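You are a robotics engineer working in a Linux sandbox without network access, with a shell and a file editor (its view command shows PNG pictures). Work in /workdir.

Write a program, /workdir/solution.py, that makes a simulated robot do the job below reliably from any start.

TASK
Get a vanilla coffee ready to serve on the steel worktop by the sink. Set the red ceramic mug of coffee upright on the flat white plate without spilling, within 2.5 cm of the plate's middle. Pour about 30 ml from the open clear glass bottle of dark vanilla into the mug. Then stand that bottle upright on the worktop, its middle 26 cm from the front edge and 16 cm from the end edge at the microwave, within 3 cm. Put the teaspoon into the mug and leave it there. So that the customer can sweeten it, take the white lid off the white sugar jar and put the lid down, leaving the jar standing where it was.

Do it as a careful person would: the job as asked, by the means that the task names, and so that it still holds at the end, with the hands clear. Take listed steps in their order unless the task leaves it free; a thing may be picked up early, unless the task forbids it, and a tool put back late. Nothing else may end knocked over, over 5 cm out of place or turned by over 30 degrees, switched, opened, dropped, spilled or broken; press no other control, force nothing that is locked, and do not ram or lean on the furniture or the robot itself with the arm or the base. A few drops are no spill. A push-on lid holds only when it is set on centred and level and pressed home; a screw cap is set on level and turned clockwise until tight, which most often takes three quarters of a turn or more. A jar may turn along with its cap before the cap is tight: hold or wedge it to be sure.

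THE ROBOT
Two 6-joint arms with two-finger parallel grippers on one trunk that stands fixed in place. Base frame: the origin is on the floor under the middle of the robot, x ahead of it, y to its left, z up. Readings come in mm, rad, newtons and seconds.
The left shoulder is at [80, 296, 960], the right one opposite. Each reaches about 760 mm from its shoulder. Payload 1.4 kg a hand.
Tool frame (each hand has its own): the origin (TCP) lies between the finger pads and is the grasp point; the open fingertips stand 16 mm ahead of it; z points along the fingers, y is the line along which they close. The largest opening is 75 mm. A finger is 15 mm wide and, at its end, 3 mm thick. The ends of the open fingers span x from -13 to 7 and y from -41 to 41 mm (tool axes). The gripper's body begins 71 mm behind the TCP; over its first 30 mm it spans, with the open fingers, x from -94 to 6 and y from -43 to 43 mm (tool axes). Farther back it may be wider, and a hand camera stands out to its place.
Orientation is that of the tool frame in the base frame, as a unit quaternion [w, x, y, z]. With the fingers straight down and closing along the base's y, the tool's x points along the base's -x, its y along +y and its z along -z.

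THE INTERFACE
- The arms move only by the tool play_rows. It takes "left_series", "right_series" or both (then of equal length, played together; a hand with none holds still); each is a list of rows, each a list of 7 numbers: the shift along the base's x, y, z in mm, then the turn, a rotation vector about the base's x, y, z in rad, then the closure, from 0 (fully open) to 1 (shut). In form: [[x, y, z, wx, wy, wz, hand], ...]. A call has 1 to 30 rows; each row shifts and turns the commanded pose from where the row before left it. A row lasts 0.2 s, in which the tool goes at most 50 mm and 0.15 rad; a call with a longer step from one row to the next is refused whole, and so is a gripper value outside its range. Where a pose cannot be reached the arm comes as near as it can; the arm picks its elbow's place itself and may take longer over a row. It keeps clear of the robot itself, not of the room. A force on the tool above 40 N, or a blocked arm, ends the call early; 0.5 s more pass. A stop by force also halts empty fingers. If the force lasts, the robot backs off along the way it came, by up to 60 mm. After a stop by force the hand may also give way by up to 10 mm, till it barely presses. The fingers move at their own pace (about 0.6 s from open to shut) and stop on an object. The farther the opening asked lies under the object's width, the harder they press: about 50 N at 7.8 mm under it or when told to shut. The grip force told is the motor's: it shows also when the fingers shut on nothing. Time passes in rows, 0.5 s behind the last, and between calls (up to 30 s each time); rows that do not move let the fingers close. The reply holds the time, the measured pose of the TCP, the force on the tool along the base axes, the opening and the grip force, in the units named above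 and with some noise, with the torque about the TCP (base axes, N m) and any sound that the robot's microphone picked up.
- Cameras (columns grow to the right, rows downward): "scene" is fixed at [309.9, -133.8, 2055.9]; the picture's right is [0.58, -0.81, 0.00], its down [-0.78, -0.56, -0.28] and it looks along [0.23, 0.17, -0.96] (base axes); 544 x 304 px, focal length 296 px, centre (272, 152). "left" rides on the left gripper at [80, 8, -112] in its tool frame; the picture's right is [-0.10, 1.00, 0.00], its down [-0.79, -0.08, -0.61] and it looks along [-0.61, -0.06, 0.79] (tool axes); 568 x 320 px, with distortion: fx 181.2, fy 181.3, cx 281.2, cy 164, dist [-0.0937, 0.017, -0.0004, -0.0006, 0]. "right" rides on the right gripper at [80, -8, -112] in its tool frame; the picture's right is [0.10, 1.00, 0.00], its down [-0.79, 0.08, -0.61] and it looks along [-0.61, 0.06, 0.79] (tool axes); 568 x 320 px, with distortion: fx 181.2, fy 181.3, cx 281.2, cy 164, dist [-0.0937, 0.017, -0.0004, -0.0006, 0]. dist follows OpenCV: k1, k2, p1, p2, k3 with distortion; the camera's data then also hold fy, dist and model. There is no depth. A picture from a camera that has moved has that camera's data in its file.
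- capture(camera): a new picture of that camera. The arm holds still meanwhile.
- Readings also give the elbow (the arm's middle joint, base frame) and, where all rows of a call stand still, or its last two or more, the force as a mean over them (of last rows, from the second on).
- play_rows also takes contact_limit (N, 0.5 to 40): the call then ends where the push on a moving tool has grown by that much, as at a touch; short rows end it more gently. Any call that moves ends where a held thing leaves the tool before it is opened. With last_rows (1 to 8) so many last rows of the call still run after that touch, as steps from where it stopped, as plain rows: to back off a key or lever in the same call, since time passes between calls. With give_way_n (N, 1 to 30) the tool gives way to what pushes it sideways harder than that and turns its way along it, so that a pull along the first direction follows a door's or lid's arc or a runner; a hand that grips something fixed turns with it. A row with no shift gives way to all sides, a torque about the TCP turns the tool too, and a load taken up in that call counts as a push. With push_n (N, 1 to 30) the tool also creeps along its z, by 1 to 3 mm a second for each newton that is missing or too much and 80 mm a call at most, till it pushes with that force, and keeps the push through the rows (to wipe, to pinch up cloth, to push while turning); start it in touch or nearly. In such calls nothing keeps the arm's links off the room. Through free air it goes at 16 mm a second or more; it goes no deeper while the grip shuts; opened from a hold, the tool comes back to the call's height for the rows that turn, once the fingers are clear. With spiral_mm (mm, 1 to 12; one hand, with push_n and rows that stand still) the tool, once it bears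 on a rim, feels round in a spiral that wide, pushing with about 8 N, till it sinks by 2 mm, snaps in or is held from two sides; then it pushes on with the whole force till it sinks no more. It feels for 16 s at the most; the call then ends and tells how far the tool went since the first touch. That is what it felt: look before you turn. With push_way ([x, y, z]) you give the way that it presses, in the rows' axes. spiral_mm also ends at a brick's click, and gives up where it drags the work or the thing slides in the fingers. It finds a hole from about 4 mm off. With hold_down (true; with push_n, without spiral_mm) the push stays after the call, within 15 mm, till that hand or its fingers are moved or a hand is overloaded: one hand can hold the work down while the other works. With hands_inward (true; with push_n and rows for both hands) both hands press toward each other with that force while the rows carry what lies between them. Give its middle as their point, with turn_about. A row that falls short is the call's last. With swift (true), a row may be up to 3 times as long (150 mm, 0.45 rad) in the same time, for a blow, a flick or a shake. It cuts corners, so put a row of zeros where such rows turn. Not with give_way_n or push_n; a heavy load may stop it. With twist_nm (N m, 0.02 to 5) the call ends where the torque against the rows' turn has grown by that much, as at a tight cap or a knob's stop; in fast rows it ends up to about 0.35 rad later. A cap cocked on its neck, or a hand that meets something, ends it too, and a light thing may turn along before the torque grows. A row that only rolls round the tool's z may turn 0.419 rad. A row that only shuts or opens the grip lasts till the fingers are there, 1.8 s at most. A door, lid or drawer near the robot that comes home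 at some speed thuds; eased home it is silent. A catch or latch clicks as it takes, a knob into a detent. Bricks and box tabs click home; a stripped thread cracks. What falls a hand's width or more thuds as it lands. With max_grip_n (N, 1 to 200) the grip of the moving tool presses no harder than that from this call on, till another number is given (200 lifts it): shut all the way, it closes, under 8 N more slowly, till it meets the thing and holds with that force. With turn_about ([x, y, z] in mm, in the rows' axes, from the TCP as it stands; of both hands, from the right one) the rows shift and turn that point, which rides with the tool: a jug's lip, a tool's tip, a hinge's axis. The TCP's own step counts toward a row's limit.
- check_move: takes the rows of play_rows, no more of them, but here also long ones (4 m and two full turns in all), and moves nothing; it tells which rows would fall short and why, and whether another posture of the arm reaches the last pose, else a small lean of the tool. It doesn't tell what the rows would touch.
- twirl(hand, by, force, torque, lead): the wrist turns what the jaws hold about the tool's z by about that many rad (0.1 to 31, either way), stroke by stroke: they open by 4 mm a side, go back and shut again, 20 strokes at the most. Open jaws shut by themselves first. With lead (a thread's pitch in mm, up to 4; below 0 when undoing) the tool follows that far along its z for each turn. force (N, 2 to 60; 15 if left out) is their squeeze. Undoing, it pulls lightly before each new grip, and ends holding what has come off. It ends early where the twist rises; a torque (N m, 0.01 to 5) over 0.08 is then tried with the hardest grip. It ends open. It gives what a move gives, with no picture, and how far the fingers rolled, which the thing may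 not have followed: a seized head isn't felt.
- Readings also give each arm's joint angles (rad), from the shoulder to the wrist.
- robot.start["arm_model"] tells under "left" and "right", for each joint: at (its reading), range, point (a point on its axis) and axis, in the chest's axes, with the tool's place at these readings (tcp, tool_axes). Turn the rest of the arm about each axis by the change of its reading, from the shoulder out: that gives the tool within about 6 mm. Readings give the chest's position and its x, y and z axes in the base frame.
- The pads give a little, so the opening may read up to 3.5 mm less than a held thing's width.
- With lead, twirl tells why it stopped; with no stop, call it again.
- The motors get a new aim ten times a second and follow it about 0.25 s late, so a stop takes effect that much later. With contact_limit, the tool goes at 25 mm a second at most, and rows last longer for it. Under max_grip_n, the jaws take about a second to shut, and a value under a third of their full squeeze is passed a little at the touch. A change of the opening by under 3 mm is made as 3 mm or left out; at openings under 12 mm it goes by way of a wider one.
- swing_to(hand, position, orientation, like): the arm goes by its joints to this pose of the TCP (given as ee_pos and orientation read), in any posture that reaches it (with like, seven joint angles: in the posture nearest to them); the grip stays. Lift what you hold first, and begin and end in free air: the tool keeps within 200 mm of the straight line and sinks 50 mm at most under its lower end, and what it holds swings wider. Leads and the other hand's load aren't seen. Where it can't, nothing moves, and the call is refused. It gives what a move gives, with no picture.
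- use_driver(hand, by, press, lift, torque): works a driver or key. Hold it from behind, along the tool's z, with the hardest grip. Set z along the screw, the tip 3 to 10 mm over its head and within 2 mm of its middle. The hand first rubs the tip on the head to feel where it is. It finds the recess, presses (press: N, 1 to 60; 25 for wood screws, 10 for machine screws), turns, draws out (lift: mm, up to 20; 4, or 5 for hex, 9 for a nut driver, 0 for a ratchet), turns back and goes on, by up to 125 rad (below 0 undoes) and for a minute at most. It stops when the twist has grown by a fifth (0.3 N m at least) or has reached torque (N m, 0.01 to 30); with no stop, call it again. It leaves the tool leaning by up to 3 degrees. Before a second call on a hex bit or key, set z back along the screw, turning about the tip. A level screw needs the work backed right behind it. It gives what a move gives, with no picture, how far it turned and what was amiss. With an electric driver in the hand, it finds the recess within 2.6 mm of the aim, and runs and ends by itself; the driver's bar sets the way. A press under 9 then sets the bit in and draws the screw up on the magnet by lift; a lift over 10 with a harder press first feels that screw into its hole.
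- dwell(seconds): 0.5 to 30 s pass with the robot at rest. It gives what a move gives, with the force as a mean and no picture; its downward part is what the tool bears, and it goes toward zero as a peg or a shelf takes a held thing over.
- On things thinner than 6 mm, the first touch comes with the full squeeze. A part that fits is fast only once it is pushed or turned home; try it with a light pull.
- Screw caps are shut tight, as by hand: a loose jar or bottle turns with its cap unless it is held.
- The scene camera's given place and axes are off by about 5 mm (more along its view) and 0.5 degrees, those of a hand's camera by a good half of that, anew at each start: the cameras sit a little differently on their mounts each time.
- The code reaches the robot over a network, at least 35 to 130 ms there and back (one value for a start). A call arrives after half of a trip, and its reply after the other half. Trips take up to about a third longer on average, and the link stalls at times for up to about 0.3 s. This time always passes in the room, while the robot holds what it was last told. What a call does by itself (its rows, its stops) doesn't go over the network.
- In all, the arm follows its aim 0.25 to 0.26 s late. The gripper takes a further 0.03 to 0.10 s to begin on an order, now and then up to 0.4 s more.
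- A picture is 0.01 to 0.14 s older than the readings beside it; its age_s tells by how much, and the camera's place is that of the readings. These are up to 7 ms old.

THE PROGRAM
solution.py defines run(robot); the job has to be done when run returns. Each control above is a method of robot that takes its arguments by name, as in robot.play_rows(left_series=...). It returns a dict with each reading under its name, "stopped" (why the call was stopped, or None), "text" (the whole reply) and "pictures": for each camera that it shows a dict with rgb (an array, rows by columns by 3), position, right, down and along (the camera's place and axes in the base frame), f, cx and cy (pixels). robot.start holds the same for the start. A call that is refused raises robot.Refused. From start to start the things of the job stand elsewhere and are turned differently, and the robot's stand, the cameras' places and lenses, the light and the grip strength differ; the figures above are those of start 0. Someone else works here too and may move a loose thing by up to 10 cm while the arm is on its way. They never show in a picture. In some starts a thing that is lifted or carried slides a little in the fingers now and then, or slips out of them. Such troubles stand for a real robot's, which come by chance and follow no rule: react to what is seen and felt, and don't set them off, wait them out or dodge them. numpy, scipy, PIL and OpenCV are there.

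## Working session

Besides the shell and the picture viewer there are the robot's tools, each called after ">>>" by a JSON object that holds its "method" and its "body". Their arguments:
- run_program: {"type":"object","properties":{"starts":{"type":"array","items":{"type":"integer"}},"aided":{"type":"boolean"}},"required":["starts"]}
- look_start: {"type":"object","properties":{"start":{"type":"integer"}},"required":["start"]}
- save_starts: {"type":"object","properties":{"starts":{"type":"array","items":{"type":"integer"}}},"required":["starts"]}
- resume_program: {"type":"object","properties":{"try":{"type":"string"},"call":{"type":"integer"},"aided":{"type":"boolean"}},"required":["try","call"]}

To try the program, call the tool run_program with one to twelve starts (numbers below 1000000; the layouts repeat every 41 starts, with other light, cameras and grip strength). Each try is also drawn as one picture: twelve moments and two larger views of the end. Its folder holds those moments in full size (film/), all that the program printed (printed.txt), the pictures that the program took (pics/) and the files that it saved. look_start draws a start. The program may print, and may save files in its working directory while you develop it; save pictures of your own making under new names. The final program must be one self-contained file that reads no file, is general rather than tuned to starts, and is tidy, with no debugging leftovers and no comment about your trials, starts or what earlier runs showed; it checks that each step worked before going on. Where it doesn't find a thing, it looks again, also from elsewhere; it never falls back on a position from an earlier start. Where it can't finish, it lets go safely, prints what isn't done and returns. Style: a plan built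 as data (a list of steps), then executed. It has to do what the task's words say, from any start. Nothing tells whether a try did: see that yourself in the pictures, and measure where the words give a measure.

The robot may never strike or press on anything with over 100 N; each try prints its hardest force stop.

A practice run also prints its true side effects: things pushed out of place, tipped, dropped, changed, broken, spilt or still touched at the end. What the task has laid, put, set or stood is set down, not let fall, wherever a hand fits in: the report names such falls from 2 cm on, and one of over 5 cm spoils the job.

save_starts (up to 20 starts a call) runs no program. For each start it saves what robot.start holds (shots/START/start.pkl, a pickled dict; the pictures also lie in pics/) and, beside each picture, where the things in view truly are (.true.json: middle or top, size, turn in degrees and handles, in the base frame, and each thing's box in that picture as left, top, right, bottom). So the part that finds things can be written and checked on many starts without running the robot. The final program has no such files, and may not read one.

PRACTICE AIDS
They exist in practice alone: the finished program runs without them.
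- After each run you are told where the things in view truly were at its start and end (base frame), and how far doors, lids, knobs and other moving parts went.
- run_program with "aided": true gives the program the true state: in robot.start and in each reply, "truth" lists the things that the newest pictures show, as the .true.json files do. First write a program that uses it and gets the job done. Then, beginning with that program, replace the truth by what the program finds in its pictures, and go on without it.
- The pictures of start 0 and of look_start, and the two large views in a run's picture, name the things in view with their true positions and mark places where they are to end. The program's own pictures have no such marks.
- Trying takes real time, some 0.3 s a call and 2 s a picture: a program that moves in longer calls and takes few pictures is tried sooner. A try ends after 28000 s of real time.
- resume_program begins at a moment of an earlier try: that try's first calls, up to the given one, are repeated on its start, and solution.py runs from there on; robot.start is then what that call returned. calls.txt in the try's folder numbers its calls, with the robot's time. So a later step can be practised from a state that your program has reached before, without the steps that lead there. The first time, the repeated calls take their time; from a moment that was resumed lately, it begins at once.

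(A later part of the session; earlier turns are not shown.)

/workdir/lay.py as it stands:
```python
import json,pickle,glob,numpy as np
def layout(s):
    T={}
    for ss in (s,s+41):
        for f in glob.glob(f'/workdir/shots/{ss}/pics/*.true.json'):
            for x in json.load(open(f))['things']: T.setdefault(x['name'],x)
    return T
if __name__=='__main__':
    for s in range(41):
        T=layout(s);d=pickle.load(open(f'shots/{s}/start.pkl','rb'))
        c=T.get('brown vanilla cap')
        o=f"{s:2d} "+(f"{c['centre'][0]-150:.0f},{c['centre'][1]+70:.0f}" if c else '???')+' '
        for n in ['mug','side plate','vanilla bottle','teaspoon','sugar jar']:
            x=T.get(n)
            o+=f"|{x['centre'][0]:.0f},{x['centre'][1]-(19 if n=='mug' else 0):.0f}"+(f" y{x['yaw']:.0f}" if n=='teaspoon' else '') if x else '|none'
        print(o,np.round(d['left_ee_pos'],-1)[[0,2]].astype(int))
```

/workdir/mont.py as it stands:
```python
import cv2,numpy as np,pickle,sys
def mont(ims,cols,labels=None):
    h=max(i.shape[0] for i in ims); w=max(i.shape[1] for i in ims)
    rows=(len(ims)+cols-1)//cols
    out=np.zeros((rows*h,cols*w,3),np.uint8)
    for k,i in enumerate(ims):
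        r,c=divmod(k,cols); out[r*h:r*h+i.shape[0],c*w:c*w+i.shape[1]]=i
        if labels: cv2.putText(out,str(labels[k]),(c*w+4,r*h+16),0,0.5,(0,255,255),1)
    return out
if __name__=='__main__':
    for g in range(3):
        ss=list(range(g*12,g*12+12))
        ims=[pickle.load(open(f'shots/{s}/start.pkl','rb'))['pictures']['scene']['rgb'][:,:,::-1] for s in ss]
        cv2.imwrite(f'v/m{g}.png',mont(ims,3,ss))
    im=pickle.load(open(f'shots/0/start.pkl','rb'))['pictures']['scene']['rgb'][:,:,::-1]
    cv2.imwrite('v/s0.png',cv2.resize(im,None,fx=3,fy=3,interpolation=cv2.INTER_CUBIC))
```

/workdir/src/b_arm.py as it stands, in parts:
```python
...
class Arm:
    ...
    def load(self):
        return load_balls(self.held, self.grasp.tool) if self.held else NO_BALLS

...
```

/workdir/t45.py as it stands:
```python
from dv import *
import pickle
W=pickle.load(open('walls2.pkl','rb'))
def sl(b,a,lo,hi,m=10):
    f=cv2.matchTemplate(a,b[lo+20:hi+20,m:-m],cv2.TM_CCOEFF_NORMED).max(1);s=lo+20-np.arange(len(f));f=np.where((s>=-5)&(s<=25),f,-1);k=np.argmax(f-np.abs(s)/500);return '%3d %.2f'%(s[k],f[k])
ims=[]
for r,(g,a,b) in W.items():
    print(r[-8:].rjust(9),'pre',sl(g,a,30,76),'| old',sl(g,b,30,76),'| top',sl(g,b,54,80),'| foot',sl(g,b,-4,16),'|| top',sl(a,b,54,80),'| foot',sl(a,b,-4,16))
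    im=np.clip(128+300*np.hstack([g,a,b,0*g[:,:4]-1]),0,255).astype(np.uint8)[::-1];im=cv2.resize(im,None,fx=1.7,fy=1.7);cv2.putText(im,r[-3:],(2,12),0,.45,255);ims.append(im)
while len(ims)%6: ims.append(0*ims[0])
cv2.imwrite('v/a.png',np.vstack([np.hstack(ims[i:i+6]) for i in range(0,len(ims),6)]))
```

```bash
cd /workdir && cat src/d_world.py; cat src/z_dev.py
```

```text
# ---------------------------------------------------------------- what stands where

# The things in the order in which they are sought, with the least score that counts as seen.
LEAST = {"plate": 0.4, "mug": 0.35, "soap": 0.22, "jar": 0.22, "open jar": 0.2, "bowl": 0.22,
         "bottle": 0.17, "lid": 0.38, "spoon": 0.45, "cap": 0.25}
LANDMARKS = ("plate", "mug", "soap", "jar", "bottle")
MOVED = 16.0        # a thing that shows farther than this from its place has been moved


@dataclass(eq=False)
class Thing:
    """A thing for as long as it stays in one place."""
    name: str
    pose: np.ndarray
    seen: bool = False      # whether pictures bear this place out

    @property
    def shape(self):
        return SHAPES[self.name]

    @property
    def middle(self):
        return origin(self.pose @ shift(z=self.shape.height / 2))

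    @property
    def upright(self):
        return self.pose[2, 2] > 0.9

    def balls(self):
        return placed(self.pose, self.shape.balls())


class World:
    """Keeps the cameras' errors and the things' places in agreement with the pictures."""

    def __init__(self, robot, arms):
        self.robot, self.arms = robot, arms
        self.cameras = {name: Camera(name, arms.get(name)) for name in ("scene", *arms)}
        self.views = []         # the latest pictures
        self.things = {}        # by name; what a hand holds is not among them
        self.corner = None      # where the worktop's front edge meets its end edge
        self.kept_free = NO_BALLS       # room in which nothing is to be put aside
        self.bare_mug = None    # a view of the mug from before the spoon was taken

    def take(self, camera):
        picture = self.robot.capture(camera=camera)["pictures"][camera]
        return View(self.cameras[camera], picture, np.vstack([arm.balls() for arm in self.arms.values()]))

    def put(self, name, pose, seen=False):
        self.things[name] = Thing(name, pose, seen)

    def on_worktop(self, x, y, margin):
        """Whether places lie this far inside the flat part between the microwave and the sink."""
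        depth, length = x - self.corner[0], self.corner[1] - y
        return ((depth > margin) & (depth < 570 - margin) & (length > margin) &
                ((length < 760 - margin) | (depth < 80 - margin)))

    def find_corner(self):
        front = worktop_edge(self.views, 0, np.arange(200, 700, 2.0), (-400, 200))
        end = worktop_edge(self.views, 1, np.arange(820, 0, -2.0), (front + 10, front + 400))
        self.corner = np.array([front, end])

    def find_all(self, names):
        """Seeks the things all over the worktop, and corrects the cameras by what they show."""
        if "spoon" in self.things:
            self.recheck(self.things["spoon"])
        before, sightings, names = self.things, [], names - ({"spoon"} if self.spoon_is_in() else set())
        self.things = {name: thing for name, thing in before.items() if name not in names}
        self.adjust([], (4, 3, 2, 1.5, 1, 0.7, 0.5, 0.4))
        self.find_corner()
        for name in (name for name in LEAST if name in names):
            pose, score = self.search(name, self.corner + (0, -850), self.corner + (610, 0))
            if name in before and name != "spoon":
                pose[:3, :3] = before[name].pose[:3, :3]
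            self.put(name, pose, score > LEAST[name])
            thing = self.things[name]
            if thing.seen and name in LANDMARKS:
                steps = [(view, self.sight(thing, view)) for view in self.views]
                sightings += [(thing, view, placed(inv(view.pose), thing.middle[None] + step)[0])
                              for view, step in steps if step is not None]
                self.adjust(sightings, (0.5, 0.4, 0.4))
        self.find_corner()
        self.find_handle()

    def adjust(self, sightings, slacks):
        """Corrects the cameras and the things' places together, by robust least squares."""
        cameras = list(self.cameras.values())
        ends = np.cumsum([0] + [len(camera.errors) for camera in cameras])
        slots = {camera: slice(*ends[index:index + 2]) for index, camera in enumerate(cameras)}
        things = list(dict.fromkeys(thing for thing, _, _ in sightings))
        spread = np.concatenate([camera.spread for camera in cameras] + [np.full(2 * len(things), 15.0)])
        for slack in slacks:
            errors = np.concatenate([camera.errors for camera in cameras] + [np.zeros(2 * len(things))])
            terms = []
            for view in self.views:
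                slope = np.zeros((3, len(spread)))
                slope[:, slots[view.camera]] = view.turns
                terms.append((slope, *view.squareness(slack)))
            for thing, view, sighting in sightings:
                ray = view.pose[:3, :3] @ sighting
                slope = np.zeros((3, len(spread)))
                slope[:, slots[view.camera]] = view.shifts + np.radians(np.cross(view.turns.T, ray).T)
                slope[:2, ends[-1] + 2 * things.index(thing):][:, :2] = -np.eye(2)
                miss, firm = origin(view.pose) + ray - thing.middle, firmness(view, thing, ray)
                terms.append((slope, miss, firm / (1 + miss @ firm @ miss / 9)))
            change = -np.linalg.solve(
                np.diag(spread ** -2) + sum(slope.T @ firm @ slope for slope, _, firm in terms),
                errors / spread ** 2 + sum(slope.T @ firm @ miss for slope, miss, firm in terms))
            for camera in cameras:
                camera.correct(change[slots[camera]])
            for thing, step in zip(things, change[ends[-1]:].reshape(-1, 2)):
                thing.pose = shift(*step) @ thing.pose
            for view in self.views:
                view.locate()

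    def ranges(self, view, name):
        """The view's range map of the arms and of all things but the named one."""
        others = [thing for thing in self.things.values() if thing.name != name]
        for thing in others:
            if thing not in view.shadows:
                view.shadows[thing] = view.range_map(thing.balls())
        shadows = np.min([view.screened + 1e4] + [view.shadows[thing] for thing in others], axis=0)
        if SHAPES[name].radius < 20:        # a small thing is lost next to a large one's outline
            shadows = cv2.erode(shadows, np.ones((3, 3))) - 60
        return np.minimum(view.screened, shadows)

    def shown(self, thing, view):
        """The share of the thing that the view would show."""
        return edge_fit(view, thing.shape, thing.pose[None], self.ranges(view, thing.name))[1][0]

    def scorer(self, name, views, fine=1):
        """A function that tells how well the views bear out the thing at each of some poses."""
        shape, ranges = SHAPES[name], [self.ranges(view, name) for view in views]

        def score(poses):
            fit, shown = np.sum([edge_fit(view, shape, poses, screen, fine)
                                 for view, screen in zip(views, ranges)], axis=0)
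            colour = sum(colour_fit(view, shape, poses, screen) for view, screen in zip(views, ranges))
            share = 0.67 if name == "spoon" else 0.33
            ends = placed(poses, Spoon.edge[[3, -1]])
            inside = self.on_worktop(ends[..., 0], ends[..., 1], -5).all(1) | (name != "spoon")
            expected = 0.7 * shown + 0.1 + 0.3 * len(views)
            return inside * 1.5 * ((1 - share) * fit + share * colour) / expected
        return score

    def search(self, name, low, high):
        """The best pose for a thing between two corners of the worktop, and its score."""
        shape, score = SHAPES[name], self.scorer(name, self.views)
        x, y = combos(*(np.arange(start, end, 6.0) for start, end in zip(low, high)))
        poses, free = shift(x, y, TOP), self.on_worktop(x, y, -5)
        for other in self.things.values():
            distance = apart(poses, other.pose)
            if (name, other.name) == ("mug", "plate"):
                poses[distance < 80, 2, 3] += PLATE_FLOOR
            elif other.name not in (name, "spoon") and other.pose[2, 3] < TOP + 2:
                free &= distance > 0.8 * (shape.radius + other.shape.radius)
        poses = poses[free]
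        if shape.colour:
            probe = SPOON_BOWL if name == "spoon" else shape
            colour = sum(colour_fit(view, probe, poses, self.ranges(view, name)) for view in self.views)
            poses = poses[np.argsort(-colour)[:120 if name == "spoon" else 2000]]
        if name == "spoon":
            poses = (poses[:, None] @ turn(2, np.arange(0, 360, 6))).reshape(-1, 4, 4)
        scores = np.concatenate([score(part) for part in np.array_split(poses, len(poses) // 2000 + 1)])
        found, marks = [], poses @ shift(-80 * (name == "spoon"))
        for _ in range(4):
            best = scores.argmax()
            scores[apart(marks, marks[best]) < 20] = -1
            found.append(self.polish(name, self.views, poses[best]))
        return max(found, key=lambda pair: pair[1])

    def polish(self, name, views, pose):
        """The best pose close to the given one, and its score."""
        score = self.scorer(name, views, 2)

        def moved(trials):
            return shift(*trials.T[:2]) @ pose @ turn(2, trials.T[2] * (name == "spoon"))
        pose = moved(best_fit(lambda trials: score(moved(trials)), [4] * 3, 4, 64))
        return pose, score(pose[None])[0]

    def sight(self, thing, view):
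        """The step from the thing's place to where this one view puts it; None if it does not show."""
        if self.shown(thing, view) < 0.55:
            return None
        return step_to_fit(view, thing.shape, thing.pose, self.ranges(view, thing.name), 0)

    def regauge(self, arm):
        """Corrects the arm's grasp by where its own camera shows the foot of the held thing."""
        view, pose = self.take(arm.side), arm.held_pose
        ranges = view.range_map(arm_balls(arm.side, arm.joints, arm.opening))
        step = step_to_fit(view, SHAPES[arm.held], pose, ranges, 0.7)
        if step is not None:
            arm.grasp = arm.grasp.moved(shift(*-step @ pose[:3, :3]))

    def held_wall(self, arm):
        """The pattern that the held bottle shows to the hand's own camera."""
        return bottle_wall(self.take(arm.side), arm.held_pose @ turn(2, heading(arm.grasp.tool)))

    def close_up(self, thing, view):
        """The thing's pose as the hand with this camera will meet it."""
        step = self.sight(thing, view)
        if step is None:
            if not thing.seen:
                raise Trouble(f"the {thing.name} does not show from close by")
            return thing.pose
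        firm = firmness(view, thing, thing.middle - origin(view.pose))
        return shift(*np.linalg.solve(firm + np.eye(3) / 9, firm @ step)) @ thing.pose

    def find_handle(self):
        """Turns the mug to where red stands out from its body."""
        mug, angles = self.things["mug"], np.arange(0, 360, 5)
        votes = 0.15 * cos(angles)
        for view in self.views:
            points = placed(inv(view.pose) @ mug.pose @ turn(2, angles), HANDLE_BALLS[:, :3])
            pixels = view.project(points)
            beside = np.where(view.range_map(mug.balls()) < 1e4, 0, view.screened)
            votes += (sampled(view.colours["red"], *pixels) * view.shows(points, *pixels, beside)).mean(1)
        votes = ndimage.gaussian_filter1d(votes, 1, mode="wrap")
        mug.pose = mug.pose @ turn(2, angles[votes.argmax()])

    def identify(self, name, names):
        """Which of the names the latest pictures give a thing; it is kept under that one."""
        pose = self.things.pop(name).pose
        name = max(names, key=lambda name: self.polish(name, self.views, pose)[1])
        self.put(name, pose, True)
        return name

    def spoon_is_in(self):
        return "spoon" in self.things and self.things["spoon"].seen and not self.things["spoon"].upright

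    def rim_change(self):
        """How much the fixed camera's picture has changed where a spoon would lean on the mug's rim."""
        view = self.latest("scene")
        way, out = np.meshgrid(np.arange(0, 360, 4), np.arange(12, 52, 3))
        cone = columns(out * cos(way), out * sin(way), MUG_RIM + 1.8 * (out - 36))
        points = placed(inv(view.pose), cone + origin(self.things["mug"].pose))
        pixels = view.project(points)
        before, after = (np.log(sampled(one.rgb, *pixels).mean(2) + 30) for one in (self.bare_mug, view))
        change = np.abs(after - before - np.median(after - before))
        return (change * view.shows(points, *pixels, view.screened)).mean(0).max()

    def recheck(self, thing):
        """Follows a thing by the latest pictures; tells whether it is no longer where it was."""
        if not thing.upright:
            thing.seen = thing.seen or self.rim_change() > 0.3
            return False
        name, place = thing.name, origin(thing.pose)[:2]
        views = [view for view in self.views if self.shown(thing, view) > 0.5]
        if not views:
            return False
        pose, score = self.polish(name, views, thing.pose)
        if score < 1.5 * LEAST[name]:
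            elsewhere, better = self.search(name, place - 125, place + 125)
            if better > max(1.3 * score, LEAST[name]):
                pose, score = elsewhere, better
                if name != "spoon":
                    pose[:3, :3] = thing.pose[:3, :3]
        was_seen, thing.seen = thing.seen, score > LEAST[name]
        moved = thing.seen and apart(pose, thing.pose) > MOVED
        if moved or thing.seen and not was_seen:
            self.put(name, pose, True)
        return moved

    def look(self, first="scene", enough=None):
        """Tells whether anything was moved; it stops at a picture that plainly shows the thing named."""
        self.views = []
        for camera in sorted(self.cameras, key=lambda camera: camera != first):
            self.views.append(self.take(camera))
            if enough and self.plainly_there(self.things[enough], self.views[-1]):
                return False
        moved = [self.recheck(thing) for thing in list(self.things.values())]
        if "mug" in self.things:
            self.find_handle()
        return any(moved)

    def plainly_there(self, thing, view):
        if any(arm.pins for arm in self.arms.values()):
            return True
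        if self.shown(thing, view) < 0.5:
            return False
        pose, score = self.polish(thing.name, [view], thing.pose)
        return score > 1.5 * LEAST[thing.name] and apart(pose, thing.pose) < MOVED

    def latest(self, camera):
        return next(view for view in self.views if view.camera.name == camera)


def step_to_fit(view, shape, pose, ranges, lean):
    """The step of a shape's foot that fits it to the view, if any does; it may also lean a little."""
    def score(trials):
        x, y, z, forward, sideways = trials.T
        poses = shift(x, y, z) @ pose @ turn(0, lean * forward) @ turn(1, lean * sideways)
        fit, shown = edge_fit(view, shape, poses, ranges, 2)
        return (fit / np.maximum(shown, 0.6) + 0.3 * colour_fit(view, shape, poses, ranges)
                - 0.004 * ((trials / 5) ** 2).sum(1))
    best = best_fit(score, [5] * 5, *((8, 200) if lean else (6, 120)))
    return best[:3] if score(best[None])[0] > 0.3 else None


def firmness(view, thing, ray):
    """How firmly a sighting along this ray fixes a thing: well across the ray, less along it."""
    distance = norm(ray)
    pixel = distance / view.focal[0]
    across = np.hypot(0.5 * pixel, 0.7)
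    along = np.hypot(0.5 * pixel / thing.shape.radius, 0.015) * distance
    lengthwise = np.outer(ray, ray) / distance ** 2
    return (np.eye(3) - lengthwise) / across ** 2 + lengthwise / along ** 2


import pickle as _pickle, time as _time, traceback as _tb
class _Recorder:
    def __init__(self, robot):
        self.robot, self.Refused, self.start = robot, robot.Refused, robot.start
        self.log = [("start", {}, self._pack(robot.start), {})]
    def _pack(self, reply):
        out = dict(reply)
        out["pictures"] = {c: {**p, "rgb": cv2.imencode(".png", np.ascontiguousarray(p["rgb"]))[1].tobytes()} for c, p in (reply.get("pictures") or {}).items()}
        return out
    def __getattr__(self, name):
        def call(**kw):
            t = _time.time()
            reply = getattr(self.robot, name)(**kw)
            self.log.append((name, kw, self._pack(reply), dict(_tag(), real=_time.time() - t)))
            return reply
        return call
def _tag():
    import sys
    f = sys._getframe(2); names = []; info = {}
    while f:
        names.append(f.f_code.co_name)
        if f.f_code.co_name == "play" and "self" in f.f_locals:
            a = f.f_locals["self"]
            info.update(side=a.side, aim=np.array(f.f_locals["commands"][-1]), before=np.array(a.command), lead=np.array(a.lead), offsets=a.offsets.copy(),
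                        held=a.held, pull=a.pull, trim=a.trim.copy(), target=np.array(a.target), gap=a.gap,
                        grasp=a.grasp and a.grasp.tool)
        if f.f_code.co_name == "attempt":
            j = f.f_locals["job"]; w = j.world
            info.update(things={n: (t.pose.copy(), t.seen) for n, t in w.things.items()}, corner=w.corner,
                        errors={n: c.errors.copy() for n, c in w.cameras.items()}, poured=j.poured,
                        arms={s: dict(held=a.held, grasp=a.grasp and a.grasp.tool, joints=a.joints, opening=a.opening) for s, a in w.arms.items()})
        if f.f_code.co_name in ("pour", "dose"):
            info.update({k: f.f_locals[k] for k in ("tilt", "watched") if k in f.f_locals})
        f = f.f_back
    info["stack"] = [n for n in names[::-1] if not n.startswith(("<", "_"))]
    return info
_run = run
def run(robot):
    rec = _Recorder(robot); t = _time.time(); c = _time.process_time()
    try:
        _run(rec)
    except Exception:
        print(_tb.format_exc()[-900:])
    finally:
        _pickle.dump(rec.log, open("log.pkl", "wb"))
        print("calls", len(rec.log), "real %.0f cpu %.0f" % (_time.time() - t, _time.process_time() - c))
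```

```bash
cd /workdir && cat src/e_plan.py
```

```text
# ---------------------------------------------------------------- keeping clear

COMFORT, TIGHT = 25.0, 6.0      # clearance that is ample, and the least that is accepted
NO_WAY = -1000.0                # the merit of what cannot be done
HOME = (25, -35, 90, 82, -20, 12)       # the left arm's joints when it is out of the way


def mirrored(side, joints):
    """The left arm's joints, for either arm."""
    sign = SIDES[side]
    return np.array(joints, float) * (sign, 1, 1, 1, sign, sign)


def fittings(corner):
    """Boxes around the room's fittings as (low corner, high corner); the first is the worktop."""
    front, end = corner
    far = 3000
    return np.array([((front - 5, -far, 0), (far, far, TOP)),
                     ((front + 80, -far, 0), (far, end - 775, TOP + 6)),            # sink's rim
                     ((front + 300, end - 1120, 0), (far, end - 980, TOP + 380)),   # tap
                     ((front, -far, 0), (far, end - 1350, TOP + 300)),              # beyond the sink
                     ((front - 40, end + 15, 0), (far, far, TOP + 15)),             # trolley
                     ((front + 135, end + 90, 0), (far, far, TOP + 230)),           # microwave
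                     ((front + 590, -far, 0), (far, far, far)),                     # wall
                     ((-far, -far, 0), (140, far, 905)),                            # robot's stand
                     ((-far, -40, 0), (0, 40, far))], np.float32)                   # its mast


def box_gap(points, box):
    outside = [np.maximum(low - values, values - high) for values, low, high in zip(points, *box)]
    return np.sqrt(sum(np.maximum(gap, 0) ** 2 for gap in outside)) + np.minimum(np.max(outside, 0), 0)


def post_gap(points, post):
    x, y, top, radius = post
    beside, above = np.sqrt((points[0] - x) ** 2 + (points[1] - y) ** 2) - radius, points[2] - top
    return np.where((beside > 0) & (above > 0), np.sqrt(beside ** 2 + above ** 2), np.maximum(beside, above))


def ball_gaps(balls, others):
    """For each set of balls, its least distance from the other balls."""
    gaps = cdist(balls[..., :3].reshape(-1, 3), others[:, :3]) - others[:, 3]
    return (gaps.min(1).reshape(balls.shape[:-1]) - balls[..., 3]).min(-1)


def sight_gaps(eyes, targets, balls):
    """For each eye, by how much the balls miss its lines of sight to the targets."""
    lines = targets - eyes[:, None]
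    lengths = norm(lines, axis=-1, keepdims=True)
    toward = balls[..., :3] - eyes[:, None]
    along = (lines / lengths) @ toward.swapaxes(-1, -2)
    nearest = np.clip(along, 0, lengths)
    squares = (toward ** 2).sum(-1)[:, None] - 2 * nearest * along + nearest ** 2
    return (np.sqrt(np.maximum(squares, 0)) - balls[..., None, :, 3]).min((1, 2), initial=1e3)


def posts_of(world, skip):
    """Upright cylinders around all things but the named one."""
    posts = [placed(thing.pose, thing.shape.posts()) for thing in world.things.values() if thing.name != skip]
    if "mug" in world.things:
        posts.append(placed(world.things["mug"].pose, HANDLE_POSTS))
    return np.vstack(posts).astype(np.float32)


class Space:
    """The room that one arm has with this opening and load.

    In planning a thing's handling, skip names it: it does not count, and an idle arm is at home.
    """

    def __init__(self, world, arm, opening, load=NO_BALLS, skip=None):
        self.world, self.arm, self.opening, self.load = world, arm, opening, load
        self.boxes, self.posts = fittings(world.corner), posts_of(world, skip)
        other = arm.other
        idle = skip and other.held in (None, skip)
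        self.others = arm_balls(other.side, mirrored(other.side, HOME), WIDEST) if idle else other.balls()

    def gaps(self, joints, touching=True):
        """The clearance at each set of joints; fingers and load may be touching the worktop."""
        balls = arm_balls(self.arm.side, joints, self.opening, self.load)
        *points, radii = np.moveaxis(balls, -1, 0).astype(np.float32)
        over = 2 * (box_gap(points, self.boxes[0]) - radii)
        if touching:
            over = over[:, len(finger_balls(0)):balls.shape[1] - len(self.load)]
        gaps = np.full_like(radii, 1e3)
        for box in self.boxes[1:]:
            gaps = np.minimum(gaps, box_gap(points, box))
        for post in self.posts:
            gaps = np.minimum(gaps, post_gap(points, post))
        return np.min([(gaps - radii).min(1), over.min(1), ball_gaps(balls, self.others)], axis=0)

    def comfort(self, poses):
        """For tool poses, the lesser of clearance and room in the joints."""
        joints, room = solve_joints(self.arm.side, poses, self.arm.offsets)
        comfort = np.where(room > 0.3, np.minimum(TIGHT + 2 * room, COMFORT), NO_WAY)
        within = np.flatnonzero(comfort > 0)
        for start in range(0, len(within), 400):
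            part = within[start:start + 400]
            comfort[part] = np.minimum(comfort[part], self.gaps(joints[part]))
        return comfort

    def merit(self, ways):
        """How good each row of tool poses is: its least comfort, less a toll for a bent wrist."""
        joints, room = solve_joints(self.arm.side, ways, self.arm.offsets)
        comfort = np.where((room > 0.3).all(-1), COMFORT, NO_WAY)
        for index in range(ways.shape[-3]):
            alive = comfort >= TIGHT
            comfort[alive] = np.minimum(comfort[alive], self.comfort(ways[alive][:, index]))
        toll = np.abs(joints[..., 4:]).mean(-2) @ (0.04, 0.01)
        return np.where(comfort >= TIGHT, comfort - toll, NO_WAY)


def route(start, goal, nodes, scale, clearance, wanted, dislike):
    """The best way from start to goal through some of the nodes, as closely spaced states."""
    least = np.clip(clearance(np.array([start, goal])).min(), -20, TIGHT) - 2

    def leg(first, second):
        return np.linspace(first, second, int(norm((second - first) * scale) / 12) + 3)[1:]

    def toll(gaps):
        return 1 + 8 * np.maximum(1 - gaps / wanted, 0) ** 2

    def cheapest(nodes, neighbours):
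        """The nodes of the cheapest way from the first to the last; legs are tested as they come up."""
        lengths = cdist(nodes * scale, nodes * scale)
        near = lengths <= np.sort(lengths, axis=0)[min(neighbours, len(nodes) - 1)]
        plain = (near | near.T) * (lengths * (1 + np.add.outer(dislike(nodes), dislike(nodes)) / 2) + 20)
        tolls, tested = toll(np.maximum(clearance(nodes), 0)) / 2, set()
        costs = plain * np.add.outer(tolls, tolls)
        for _ in range(400):
            before, way = dijkstra(csr_array(costs), indices=0, return_predecessors=True)[1], [len(nodes) - 1]
            while way[0] > 0:
                way.insert(0, before[way[0]])
            if way[0] < 0:
                break
            untested = set(zip(way, way[1:])) - tested
            if not untested:
                return nodes[way]
            tested |= untested
            for pair in untested:
                gaps = clearance(leg(*nodes[list(pair)])[:-1])
                costs[pair] = plain[pair] * toll(gaps).mean() * (gaps.min() > least)
        raise Trouble("no free way was found")

    if clearance(leg(start, goal)).min() > wanted:
        return leg(start, goal)
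    way = cheapest(np.vstack([start, nodes[clearance(nodes) > TIGHT + 4][:600], goal]), 20)
    way = cheapest(way, len(way))
    return np.vstack([leg(*pair) for pair in zip(way, way[1:])])


def scattered(start, goal, spread, count):
    """Random states around the way from start to goal."""
    random = np.random.default_rng(0)
    return (start + np.clip(random.uniform(-0.3, 1.3, (count, 1)), 0, 1) * (goal - start)
            + random.normal(size=(count, len(spread))) * spread * random.uniform(0.1, 1.3, (count, 1)))


def ways_out(tool):
    """Steps upward and backward from a tool's pose, which help a route out of a tight place."""
    back, up = combos((0, 30, 70, 120), (0, 25, 60, 110, 170))
    radial = bearing(*origin(tool)[:2])
    return np.vstack([columns(-back * cos(angle), -back * sin(angle), up)[1:]
                      for angle in (bearing(*tool[:2, 2]), radial)])


def free_route(space, goal):
    """Joints along a way for an arm that is free to turn its hand."""
    arm = space.arm
    exits = [solve_joints(arm.side, shift(*ways_out(tool).T) @ tool)[0]
             for tool in (arm.pose, tool_pose(arm.side, goal))]
    nodes = np.clip(np.vstack(exits + [scattered(arm.joints, goal, (15, 22, 22, 25, 20, 20), 900)]),
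                    LOWEST + arm.offsets + (2, 2, 8, 2, 2, 2), HIGHEST + arm.offsets - (2, 2, 15, 2, 2, 2))
    return route(arm.joints, goal, nodes, np.array([8, 7, 7, 4, 3, 2]),
                 partial(space.gaps, touching=False), 50, lambda joints: np.zeros(len(joints)))


def level_route(space, goal):
    """Tool poses along a low way on which the held thing stays upright, to a pose of the tool."""
    arm, radius = space.arm, SHAPES[space.arm.held].radius
    grasp = turn(2, -heading(arm.grasp.tool)) @ arm.grasp.tool
    ends = (arm.wanted, goal)
    first, last = (np.append(origin(tool @ inv(grasp)), heading(tool)) for tool in ends)
    floor = min(first[2], last[2])

    def tools(states):
        return shift(*states.T[:3]) @ turn(2, states.T[3]) @ grasp

    def clearance(states):
        """It counts as tight wherever the thing would not land on bare worktop if it slipped."""
        x, y = states.T[:2]
        bare = ball_gaps(columns(x, y, 0, radius)[:, None], space.posts * (1, 1, 0, 1))
        bare = bare * space.world.on_worktop(x, y, radius + 5)
        return np.minimum(space.comfort(tools(states)), np.maximum(bare, TIGHT + 4.5))

    nodes = np.vstack([state + columns(*ways_out(tool).T, 0) for state, tool in zip((first, last), ends)]
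                      + [scattered(first, last, (120, 120, 130, 25), 2000)])
    nodes[:, 2] = np.maximum(nodes[:, 2], floor)
    return tools(route(first, last, nodes, np.array([1, 1, 1, 2]), clearance, 22,
                       lambda states: (states[:, 2] - floor) / 50))


# ---------------------------------------------------------------- ways to hold the things

@dataclass(frozen=True, eq=False)
class Grasp:
    """How a hand takes a thing; the poses are the tool's, in the thing's frame."""
    tool: np.ndarray
    standoff: np.ndarray    # where the last look is taken and the straight approach begins
    lifted: np.ndarray      # where the thing is lifted to, and lowered from
    opening: float
    width: tuple            # the least and the most that the shut fingers may read
    cost: float
    all_round: bool = True  # whether it fits from any side

    def moved(self, pose):
        return replace(self, tool=pose @ self.tool, standoff=pose @ self.standoff, lifted=pose @ self.lifted)

    def way(self):
        return np.concatenate([straight(self.tool, self.standoff, 4), [self.lifted]])


def side_grasp(pitch, height, ahead, back, up, width, cost, opening=WIDEST, lift=22):
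    """Takes a round thing from its side, with its axis so far ahead of the TCP."""
    tool = shift(-ahead, 0, height) @ aimed(0, pitch)
    nod = max(0.55 * (height - 90) - pitch, 0)      # lets the camera see the thing down to its foot
    standoff = shift(-ahead - back - 1.3 * nod, 0, height + up) @ aimed(0, pitch + nod)
    return Grasp(tool, standoff, shift(-15 * (pitch < 15), 0, lift) @ tool, opening, width, cost)


def rim_grasp(pitch, depth, side, cost):
    """Pinches the mug's wall, one finger inside but well above the coffee."""
    chord = depth / np.tan(np.radians(pitch)) + 13 * sin(pitch)
    width = 39 - np.sqrt(35.5 ** 2 - chord ** 2 / 4)
    corner = shift(chord / 2 - 13 * sin(pitch), side * (39 - width / 2), MUG_RIM - depth)
    tool = corner @ aimed(0, pitch) @ shift(-7, 0, -16)
    return Grasp(tool, shift(-45, 0, 55) @ tool, shift(z=28) @ tool, width + 22, (1.5, width + 8), cost)


def handle_grasp(pitch, cost):
    """Pinches the upper bow of the mug's handle; the mug may sag, so it is carried higher."""
    tool = shift(63, 0, 63) @ aimed(180, pitch)
    return Grasp(tool, shift(50, 0, 25) @ tool, shift(z=50) @ tool, 50, (4, 22), cost, False)


def spoon_grasp(pitch, yaw, along, cost):
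    """Takes the spoon's handle with the fingertips on the worktop; at yaw 180 the bowl is behind."""
    tool = shift(-along) @ turn(2, yaw) @ shift(3 - 9 * (pitch > 75)) @ aimed(0, pitch) @ shift(-7, 0, -16)
    return Grasp(tool, shift(z=45) @ tool @ shift(z=-15), shift(z=28) @ tool, 30, (1.5, 15), cost, False)


HOLDING = side_grasp(18, 69, 5, 60, 8, (39, 63), 0)      # by the jar's waist
WAIST = 50.0        # fingers that stand wider than this on the jar are caught on its lid
POURING = [side_grasp(pitch, height, 0, back, up, (42, 54), cost + (up > 50))
           for pitch, height, cost in ((22, 65, 0), (28, 58, 1), (17, 75, 2), (13, 83, 4))
           for back, up in ((65, 12), (35, 105))]
AT_FULL_STRETCH = [side_grasp(pitch, height, ahead, 55, 5, (34, 54), 5 + ahead / 2)
                   for pitch, height in ((10, 89), (3, 105)) for ahead in (0, 8, 15, 21)]
BY_THE_NECK = [side_grasp(pitch, height, ahead, 50 * cos(pitch), 50 * sin(abs(pitch)), (18, 32), cost, 55)
               for pitch, height, ahead, cost in ((60, 153, 0, 3), (45, 150, 0, 3), (30, 148, 0, 4),
                                                  (10, 146, 3, 6), (-6, 143, 4, 8), (-6, 143, 12, 12))]
GRASPS = {
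    "mug": [rim_grasp(pitch, depth, side, cost) for side in (-1, 1)
            for pitch, depth, cost in ((50, 24, 0), (65, 24, 1), (35, 22, 2), (25, 20, 6))] +
           [handle_grasp(24, 18)],
    "bottle": POURING + AT_FULL_STRETCH + BY_THE_NECK,
    "spoon": [spoon_grasp(pitch, yaw, 85, cost) for yaw in (180, 0)
              for pitch, cost in ((90, 0), (80, 0), (70, 1), (55, 2), (42, 4))] +
             [spoon_grasp(70, 180, 100, 5), spoon_grasp(64, 180, 101, 6)],
    "jar": [HOLDING],
    "open jar": [HOLDING],
    "lid": [side_grasp(pitch, 19, 0, 66, 25, (58, 70), cost, lift=42)
            for pitch, cost in ((50, 0), (42, 1), (60, 1))],
}
SPINS = turn(2, np.arange(0, 360, 7.5))
SPUN = np.add.outer(range(len(SPINS)), range(len(SPINS))) % len(SPINS)      # two spins in a row
UNSPUN = np.where(np.arange(len(SPINS)), NO_WAY, COMFORT)       # merits that allow no spin


def load_balls(name, tool):
    """The balls of a held thing in the tool frame, given the tool's pose in the thing's."""
    balls = SHAPES[name].balls()
    return placed(inv(tool), np.vstack([balls, HANDLE_BALLS]) if name == "mug" else balls)


# ---------------------------------------------------------------- choosing how to do it

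Choice = namedtuple("Choice", "merit arm grasp")
Pouring = namedtuple("Pouring", "merit tools lookout")      # tools: the poses for given tilts
TILTS = np.array([0, 30, 55, 75, 90, 108])      # of the bottle, from upright to emptied
RISES = (0, 60, 120)                            # how much higher it may have to begin tipping
RIM_CLEARANCE = 112                             # the spoon's rise from the mug's floor to over its rim


def blend(first, second):
    """The merit of doing two things: mostly that of the worse one."""
    return 0.85 * np.minimum(first, second) + 0.15 * np.maximum(first, second)


def possible(merit):
    return merit > NO_WAY / 10


def reach(world, name, poses, arm, grasp):
    """How well a hand can take or leave a thing, at each of its poses and with each spin."""
    ways = poses[..., None, None, :, :] @ SPINS[:, None] @ grasp.way()
    return Space(world, arm, grasp.opening, skip=name).merit(ways)


def takings(world, name):
    """The hands and grasps that can take a thing where it is, with their merits by spin."""
    for arm, grasp in product(world.arms.values(), GRASPS[name]):
        merits = reach(world, name, world.things[name].pose, arm, grasp)
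        merits = merits if grasp.all_round else np.minimum(merits, UNSPUN)
        if possible(merits.max()):
            yield merits, arm, grasp


def choose(world, name, use):
    """The best hand and grasp to take a thing; use tells their merit for what is to follow."""
    best = Choice(NO_WAY, None, None)
    for merits, arm, grasp in takings(world, name):
        merits = blend(merits, use(arm, grasp)) - grasp.cost
        if merits.max() > best.merit:
            best = Choice(merits.max(), arm, grasp.moved(SPINS[merits.argmax()]))
    return best


def miss_of(name, poses, goal):
    """How far poses leave a thing from a goal; the mug's middle counts with and without its handle."""
    return np.maximum(apart(poses, goal), apart(poses @ shift(19 * (name == "mug")), goal))


def standings(world, name, goal, arm, grasp):
    """The merits of poses at or near a goal, for each spin of the grasp, and those poses."""
    x, y = combos(*[(-14, -7, 0, 7, 14)] * 2)
    poses = goal @ shift(x, y)[:, None] @ SPINS
    excess = miss_of(name, poses, goal) - miss_of(name, poses, goal).min()
    near = excess.min(1) < 7.5
    merits = reach(world, name, poses[near, 0], arm, grasp)[:, SPUN].swapaxes(0, 1)
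    merits = np.where(excess[near] < 7.5, merits - 0.7 * excess[near], NO_WAY)
    return merits.reshape(len(SPINS), -1), poses[near].reshape(-1, 4, 4)


def free_spots(world, name, pose):
    """Poses on the worktop, the nearest first, and by spin a toll for how cramped a thing is there."""
    posts, margin = SHAPES[name].posts(), 8 if name == "spoon" else 20
    x, y = combos(np.arange(world.corner[0] + SHAPES[name].radius + margin + 7, 800, 30),
                  world.corner[1] - np.arange(0, 800, 30))
    spots = shift(x, y, TOP) @ turn(2, bearing(*pose[:2, 0]))
    spots = spots[np.argsort(apart(spots, pose))]
    own = placed(spots[:, None] @ SPINS, np.vstack([posts, HANDLE_POSTS]) if name == "mug" else posts)
    busy = np.vstack([world.kept_free] +
                     [arm.balls() for arm in world.arms.values() if arm.held not in (None, name)])
    taken = np.vstack([posts_of(world, name), busy[busy[:, 2] < TOP + 100]])
    gaps = ball_gaps(own * (1, 1, 0, 1), taken * (1, 1, 0, 1))
    inside, well_inside = (world.on_worktop(own[..., 0], own[..., 1], own[..., 3] + least).all(-1)
                           for least in (margin, 35))
    tolls = np.where((gaps > 25) & inside, 3 * ~well_inside + np.maximum(45 - gaps, 0) / 10, -NO_WAY)
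    some = np.flatnonzero(possible(-tolls).any(1))[:200 if name == "spoon" else 140]
    return spots[some], tolls[some]


def relay(world, name, pose, firsts, use):
    """Where best to set a thing down, after one of the first takings, so as to take it anew for a use."""
    spots, tolls = free_spots(world, name, pose)
    at_spots = cache(partial(reach, world, name, spots))

    def onward(use):
        best = np.full(tolls.shape, NO_WAY)
        for arm, grasp in product(world.arms.values(), GRASPS[name]):
            if possible(worth := np.max(use(arm, grasp))):
                merits = at_spots(arm, grasp)
                merits = merits.max(1, keepdims=True) if grasp.all_round else merits
                best = np.maximum(best, blend(merits, worth) - grasp.cost)
        return best - tolls

    there, direct = np.full(tolls.shape, NO_WAY), onward(use)
    for merits, arm, grasp in firsts:
        there = np.maximum(there, blend(merits, at_spots(arm, grasp)[:, SPUN]).max(2) - grasp.cost)
    merits = blend(there, direct)
    if merits.max() < 5:        # it may go better by way of two places
        roundabout = onward(lambda *how: blend(at_spots(*how), direct).max())
        merits = np.maximum(merits, blend(there, roundabout) - 6)
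    spot, spin = np.unravel_index(np.argmax(merits - apart(spots, pose)[:, None] / 100), merits.shape)
    return merits[spot, spin], spots[spot] @ SPINS[spin]


def pour_tools(mug, grasp, facing, side, rise, tilt):
    """Tool poses that tip the bottle over the mug toward a side of the hand, which keeps facing one way."""
    tipped = (turn(1, tilt) @ turn(2, side - heading(grasp.tool))
              @ shift(z=-SHAPES["bottle"].height) @ grasp.tool)
    back = np.interp(tilt, TILTS, (132, 62, 16, 13, 12, 10))
    up = np.interp(tilt, TILTS, (100, 105, 82, 66, 57, 52)) + rise * np.interp(tilt, (20, 55), (1, 0))
    way = facing - bearing(tipped[..., 0, 2], tipped[..., 1, 2])
    return shift(*origin(mug)) @ turn(2, way) @ shift(-back, 0, MUG_RIM + up) @ tipped


def lookouts(world, arm, tried):
    """Postures in which the arm's camera looks into the mug: merits, joints, eyes and targets."""
    yaw, pitch, roll, across, down, distance = np.random.default_rng(0).uniform(
        (-110, -10, -118, -1.15, -0.55, 140), (110, 90, 118, 1.15, 0.55, 400), (120000, 6)).T
    cameras = aimed(yaw, pitch, roll) @ arm.mount
    rays = np.einsum("nij,nj->ni", cameras[:, :3, :3], columns(across, down, 1))
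    rays /= norm(rays, axis=1, keepdims=True)
    mug = origin(world.things["mug"].pose)
    cameras[:, :3, 3] = mug + (0, 0, MUG_RIM) - distance[:, None] * rays
    steep = np.degrees(np.arctan2(45 - distance * rays[:, 2], 34 + distance * norm(rays[:, :2], axis=1)))
    merits = COMFORT - (distance - 140) / 18 - ((steep - 51) / 4) ** 2
    merits -= 8 * sum(norm(origin(cameras) - eye, axis=1) < 60 for eye in tried)
    joints, room = solve_joints(arm.side, cameras @ inv(arm.mount), arm.offsets)
    good = np.flatnonzero((steep > 41) & (steep < 60) & (room > 3))[:1500]
    good = good[Space(world, arm, WIDEST, skip="bottle").gaps(joints[good], touching=False) > 20]
    far_wall = np.array([(34, 0, 50), (28, 20, 50), (28, -20, 50), (35, 0, 70.0)])
    targets = placed(shift(*mug) @ turn(2, bearing(*rays[good, :2].T)), far_wall)
    hands = arm_balls(arm.side, joints[good], WIDEST)[:, :len(finger_balls(0)) + 12]
    clear = sight_gaps(origin(cameras[good]), targets, hands) > 10
    return merits[good][clear], joints[good][clear], origin(cameras[good])[clear], targets[clear]


def plan_pour(world, watching, arm, grasp):
    """The best way to pour so that the stream misses the fingers and the other hand can watch."""
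    best, watcher, mug = Pouring(NO_WAY, None, None), arm.other, world.things["mug"].pose
    views, postures, eyes, targets = watching[watcher]
    if grasp.tool[2, 3] > 90 or norm(grasp.tool[:2, 3]) > 9 or not len(views):
        return best
    ways = np.array(combos(np.arange(-100, 101, 10), (-76, -68, -58, -45, 45, 58, 68, 76), RISES))
    tools = pour_tools(mug, grasp, *ways[..., None], TILTS)
    space = Space(world, arm, 50, load_balls("bottle", grasp.tool), "bottle")
    merits = space.merit(tools) - ways[2] / 40 - np.maximum(np.abs(ways[1]) - 58, 0) / 3
    merits[merits < merits.reshape(-1, len(RISES)).max(1).repeat(len(RISES))] = NO_WAY
    for index in np.argsort(-merits):
        some = np.flatnonzero(blend(merits[index], views) > best.merit + 1)
        if not possible(merits[index]) or not len(some):
            break
        balls = arm_balls(arm.side, solve_joints(arm.side, tools[index])[0], 50, space.load)
        sight = sight_gaps(eyes[some], targets[some], balls[2:].reshape(-1, 4))
        scores = np.where(sight > 6, views[some] - np.maximum(16 - sight, 0), NO_WAY)
        first = np.argsort(-scores)[:40]
        gaps = ball_gaps(arm_balls(watcher.side, postures[some[first]], WIDEST), balls.reshape(-1, 4))
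        scores = np.where(gaps > 20, scores[first] - np.maximum(35 - gaps, 0) / 2, NO_WAY)
        scores = blend(merits[index], scores)
        if scores.max() > best.merit:
            best = Pouring(scores.max(), partial(pour_tools, mug, grasp, *ways[:, index]),
                           postures[some[first][scores.argmax()]])
    return best


def leaning(way, lean, spin):
    """The spoon's pose in the mug's frame, its tip on the floor and its handle leaning that way."""
    return (turn(2, way) @ shift(z=MUG_FLOOR + 44) @ turn(1, lean) @ turn(2, spin)
            @ shift(z=-44 / cos(lean)) @ turn(1, 90) @ shift(-22, 0, -10))


def dippings(world, arm, grasp):
    """The merits of putting the spoon into the mug in many poses, and those poses."""
    way, lean, spin = combos(np.arange(0, 360, 15), (8, 16, 24), np.arange(0, 360, 20))
    spoons = shift(*origin(world.things["mug"].pose)) @ leaning(way, lean, spin)
    tools = spoons @ grasp.tool
    ways = np.stack([tools, shift(z=RIM_CLEARANCE / 2) @ tools, shift(z=RIM_CLEARANCE) @ tools,
                     spoons @ grasp.standoff], 1)
    return Space(world, arm, grasp.opening, skip="spoon").merit(ways), spoons


def plan_opening(world, jar):
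    """Where one hand is to stand the jar and hold it, how it takes it, and how the other takes its lid."""
    places = np.concatenate([[jar], free_spots(world, "jar", jar)[0]])
    count = len(SPINS)
    best = (NO_WAY,)
    for holder, grasp in product(world.arms.values(), GRASPS["lid"]):
        puller, grasp = holder.other, grasp.moved(shift(z=LID_SEAT))
        holds = reach(world, "jar", places, holder, HOLDING)
        pulls = reach(world, "jar", places, puller, grasp)
        holds[1:] = blend(holds[1:], holds[0].max()) - apart(places[1:], jar)[:, None] / 50 - 10
        for across in count // 2 + np.arange(-2, 3):
            merits = blend(holds, np.roll(pulls, -across, 1)) - grasp.cost - (across - count // 2) ** 2
            place, spin = np.unravel_index(merits.argmax(), merits.shape)
            first = SPINS[holds[0].argmax() if place else spin]
            if merits.max() > best[0]:
                best = (merits.max(), places[place] @ SPINS[spin] @ inv(first),
                        Choice(merits.max(), holder, HOLDING.moved(first)),
                        Choice(merits.max(), puller, grasp.moved(first @ SPINS[across])))
    if not possible(best[0]):
        raise Trouble("the two hands cannot meet at the jar")
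    return best[1:]
```

```bash
cd /workdir && python t45.py && cat > t46.py <<'E'
from dv import *
import pickle
W=pickle.load(open('walls2.pkl','rb'))
def sl(b,a,lo,hi):
    f=cv2.matchTemplate(a,b[lo+20:hi+20,10:-10],cv2.TM_CCOEFF_NORMED).max(1);s=lo+20-np.arange(len(f));k=np.argmax(f-np.abs(s)/500);return '%3d %.2f'%(s[k],f[k])
for r,(g,a,b) in W.items():
    print(r[-8:].rjust(9),'g-pre',sl(g,a,30,76),sl(g,a,30,80),'| pre-after',sl(a,b,54,76),sl(a,b,54,80),sl(a,b,50,80))
E
python t46.py; cat ed.py
```

```text
 _start12 pre   3 0.87 | old   3 0.89 | top   3 0.91 | foot   3 0.78 || top   0 0.97 | foot   0 0.98
 _start19 pre   0 0.76 | old   0 0.80 | top   0 0.63 | foot   0 0.91 || top   0 0.95 | foot   0 0.96
 _start23 pre  -1 0.55 | old  -1 0.37 | top   0 0.64 | foot   0 0.77 || top   1 0.92 | foot   1 0.97
 1_start3 pre   0 0.82 | old   0 0.87 | top   0 0.77 | foot   0 0.87 || top   0 0.96 | foot   0 0.99
 _start45 pre  -2 0.78 | old  -1 0.62 | top  -1 0.81 | foot   1 0.87 || top   1 0.93 | foot   2 0.93
 _start49 pre  -1 0.89 | old  -1 0.57 | top  -1 0.68 | foot   0 0.82 || top   0 0.73 | foot   1 0.88
 _start70 pre   0 0.84 | old  -1 0.68 | top  -1 0.83 | foot   0 0.75 || top   0 0.95 | foot   0 0.97
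 _start78 pre   0 0.88 | old   0 0.81 | top  -1 0.78 | foot   0 0.84 || top  -1 0.90 | foot   0 0.95
 start212 pre   1 0.52 | old   0 0.36 | top   0 0.29 | foot   0 0.90 || top  -1 0.81 | foot  -1 0.93
 start216 pre   0 0.88 | old  -1 0.77 | top  -1 0.92 | foot   0 0.56 || top   0 0.96 | foot   0 0.93
 start218 pre   0 0.94 | old   5 0.86 | top   5 0.87 | foot   4 0.57 || top   6 0.87 | foot   3 0.74
 start219 pre   0 0.90 | old  -1 0.76 | top  -2 0.76 | foot  -1 0.72 || top   0 0.91 | foot  -1 0.77
 start220 pre   0 0.89 | old   9 0.79 | top   9 0.89 | foot   4 0.50 || top   9 0.91 | foot   4 0.71
 start221 pre   1 0.81 | old  19 0.56 | top  -1 0.82 | foot   1 0.84 || top  -1 0.85 | foot   0 0.96
 start225 pre  -1 0.91 | old  -1 0.88 | top  -1 0.85 | foot   0 0.53 || top   0 0.92 | foot   1 0.59
 start226 pre  -1 0.91 | old   0 0.77 | top   0 0.90 | foot   0 0.91 || top   1 0.94 | foot   1 0.96
 start227 pre  -1 0.41 | old  -1 0.25 | top  -1 0.44 | foot   0 0.64 || top   0 0.88 | foot   0 0.89
 start229 pre  -1 0.87 | old   0 0.70 | top   0 0.80 | foot   0 0.81 || top   0 0.90 | foot   1 0.92
 start231 pre  -1 0.78 | old  19 0.74 | top  19 0.89 | foot  15 0.75 || top  20 0.87 | foot  16 0.79
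 start233 pre   1 0.88 | old   0 0.86 | top   0 0.86 | foot   0 0.75 || top   0 0.97 | foot   0 0.95
 start237 pre   0 0.71 | old   0 0.66 | top   0 0.92 | foot   0 0.86 || top   0 0.94 | foot   0 0.97
 start240 pre   0 0.90 | old   0 0.70 | top   0 0.91 | foot   1 0.85 || top   1 0.97 | foot   1 0.93
 start241 pre   0 0.92 | old   0 0.68 | top   0 0.93 | foot   0 0.86 || top   1 0.92 | foot   0 0.95
 start244 pre  -1 0.91 | old  -1 0.60 | top  -1 0.86 | foot   1 0.81 || top   0 0.90 | foot   2 0.88
 start245 pre  -1 0.63 | old  -1 0.45 | top   0 0.25 | foot  -1 0.92 || top   0 0.97 | foot   0 0.98
 start410 pre   0 0.81 | old   0 0.84 | top   0 0.74 | foot   0 0.86 || top  -1 0.96 | foot  -1 0.99
 start411 pre   0 0.58 | old   0 0.47 | top   1 0.46 | foot   1 0.90 || top   0 0.97 | foot   0 0.94
 start412 pre  -1 0.57 | old  -1 0.51 | top  -1 0.59 | foot  -1 0.72 || top   0 0.96 | foot   0 0.98
 start413 pre   0 0.70 | old   1 0.78 | top   1 0.65 | foot   1 0.59 || top   1 0.96 | foot   1 0.54
 start415 pre  -1 0.89 | old   7 0.72 | top   7 0.85 | foot   4 0.52 || top   8 0.88 | foot   5 0.66
 start416 pre   0 0.61 | old   0 0.57 | top   0 0.64 | foot   8 0.73 || top   0 0.68 | foot   5 0.61
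 start419 pre   1 0.64 | old   0 0.58 | top   0 0.68 | foot   0 0.56 || top  -1 0.94 | foot  -1 0.63
 start420 pre   0 0.52 | old   0 0.41 | top   0 0.45 | foot   0 0.87 || top   0 0.92 | foot   0 0.96
 start427 pre  -1 0.86 | old  12 0.79 | top  12 0.88 | foot   5 0.69 || top  14 0.85 | foot   5 0.75
 start431 pre  -1 0.90 | old  -1 0.72 | top  -1 0.94 | foot  -1 0.92 || top   0 0.97 | foot   0 0.98
 start440 pre  -1 0.85 | old  -1 0.64 | top  -1 0.78 | foot  -1 0.88 || top   0 0.86 | foot   0 0.93
 _start12 g-pre   3 0.87   3 0.86 | pre-after   0 0.97   0 0.97   0 0.96
 _start19 g-pre   0 0.76   0 0.74 | pre-after   0 0.96   0 0.95   0 0.94
 _start23 g-pre  -1 0.55  -1 0.54 | pre-after   1 0.92   1 0.92   1 0.91
 1_start3 g-pre   0 0.82   0 0.80 | pre-after   0 0.96   0 0.96   0 0.96
 _start45 g-pre  -2 0.78  -2 0.78 | pre-after   1 0.94   1 0.93   1 0.94
 _start49 g-pre  -1 0.89  -1 0.89 | pre-after   0 0.73   0 0.73   0 0.72
 _start70 g-pre   0 0.84   0 0.84 | pre-after   0 0.95   0 0.95   0 0.94
 _start78 g-pre   0 0.88   0 0.87 | pre-after  -1 0.91  -1 0.90  -1 0.90
 start212 g-pre   1 0.52   1 0.53 | pre-after  -1 0.82  -1 0.81  -1 0.90
 start216 g-pre   0 0.88   0 0.88 | pre-after   0 0.96   0 0.96   0 0.96
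 start218 g-pre   0 0.94   0 0.94 | pre-after   6 0.88   6 0.87   6 0.86
 start219 g-pre   0 0.90   0 0.90 | pre-after   0 0.92   0 0.91  -1 0.84
 start220 g-pre   0 0.89   0 0.89 | pre-after   9 0.90   9 0.91   9 0.89
 start221 g-pre   1 0.81   1 0.81 | pre-after  -1 0.86  -1 0.85  -1 0.79
 start225 g-pre  -1 0.91  -1 0.91 | pre-after   0 0.92   0 0.92   0 0.93
 start226 g-pre  -1 0.91  -1 0.91 | pre-after   1 0.94   1 0.94   1 0.94
 start227 g-pre  -1 0.41  -1 0.40 | pre-after   0 0.90   0 0.88   0 0.92
 start229 g-pre  -1 0.87  -1 0.87 | pre-after   0 0.92   0 0.90   0 0.91
 start231 g-pre  -1 0.78  -1 0.78 | pre-after  20 0.88  20 0.87  20 0.86
 start233 g-pre   1 0.88   1 0.87 | pre-after   0 0.97   0 0.97   0 0.97
 start237 g-pre   0 0.71   0 0.70 | pre-after   0 0.95   0 0.94   0 0.91
 start240 g-pre   0 0.90   0 0.90 | pre-after   1 0.97   1 0.97   1 0.96
 start241 g-pre   0 0.92   0 0.92 | pre-after   1 0.93   1 0.92   1 0.92
 start244 g-pre  -1 0.91  -1 0.91 | pre-after   0 0.91   0 0.90   0 0.89
 start245 g-pre  -1 0.63  -1 0.63 | pre-after   0 0.97   0 0.97   0 0.98
 start410 g-pre   0 0.81   0 0.79 | pre-after  -1 0.96  -1 0.96  -1 0.95
 start411 g-pre   0 0.58   0 0.58 | pre-after   0 0.97   0 0.97   0 0.97
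 start412 g-pre  -1 0.57  -1 0.55 | pre-after   0 0.96   0 0.96   0 0.91
 start413 g-pre   0 0.70   0 0.68 | pre-after   1 0.96   1 0.96   1 0.93
 start415 g-pre  -1 0.89  -1 0.89 | pre-after   8 0.89   8 0.88   8 0.83
 start416 g-pre   0 0.61   0 0.61 | pre-after   0 0.66   0 0.68   1 0.67
 start419 g-pre   1 0.64   1 0.60 | pre-after  -1 0.94  -1 0.94  -1 0.94
 start420 g-pre   0 0.52   0 0.52 | pre-after   0 0.93   0 0.92   0 0.94
 start427 g-pre  -1 0.86  -1 0.86 | pre-after  14 0.85  14 0.85  14 0.84
 start431 g-pre  -1 0.90  -1 0.90 | pre-after   0 0.97   0 0.97   0 0.97
 start440 g-pre  -1 0.85  -1 0.85 | pre-after   0 0.86   0 0.86   0 0.87
def sub(path,*pairs):
    s=open('/workdir/'+path).read()
    for a,b in zip(pairs[::2],pairs[1::2]):
        assert s.count(a)==1,(path,a,s.count(a))
        s=s.replace(a,b)
    open('/workdir/'+path,'w').write(s)
def between(path,a,b,new):
    s=open('/workdir/'+path).read();assert s.count(a)==1,(a,s.count(a));i=s.index(a);j=s.index(b,i+1) if b else len(s)
    open('/workdir/'+path,'w').write(s[:i]+new+s[j:])
```

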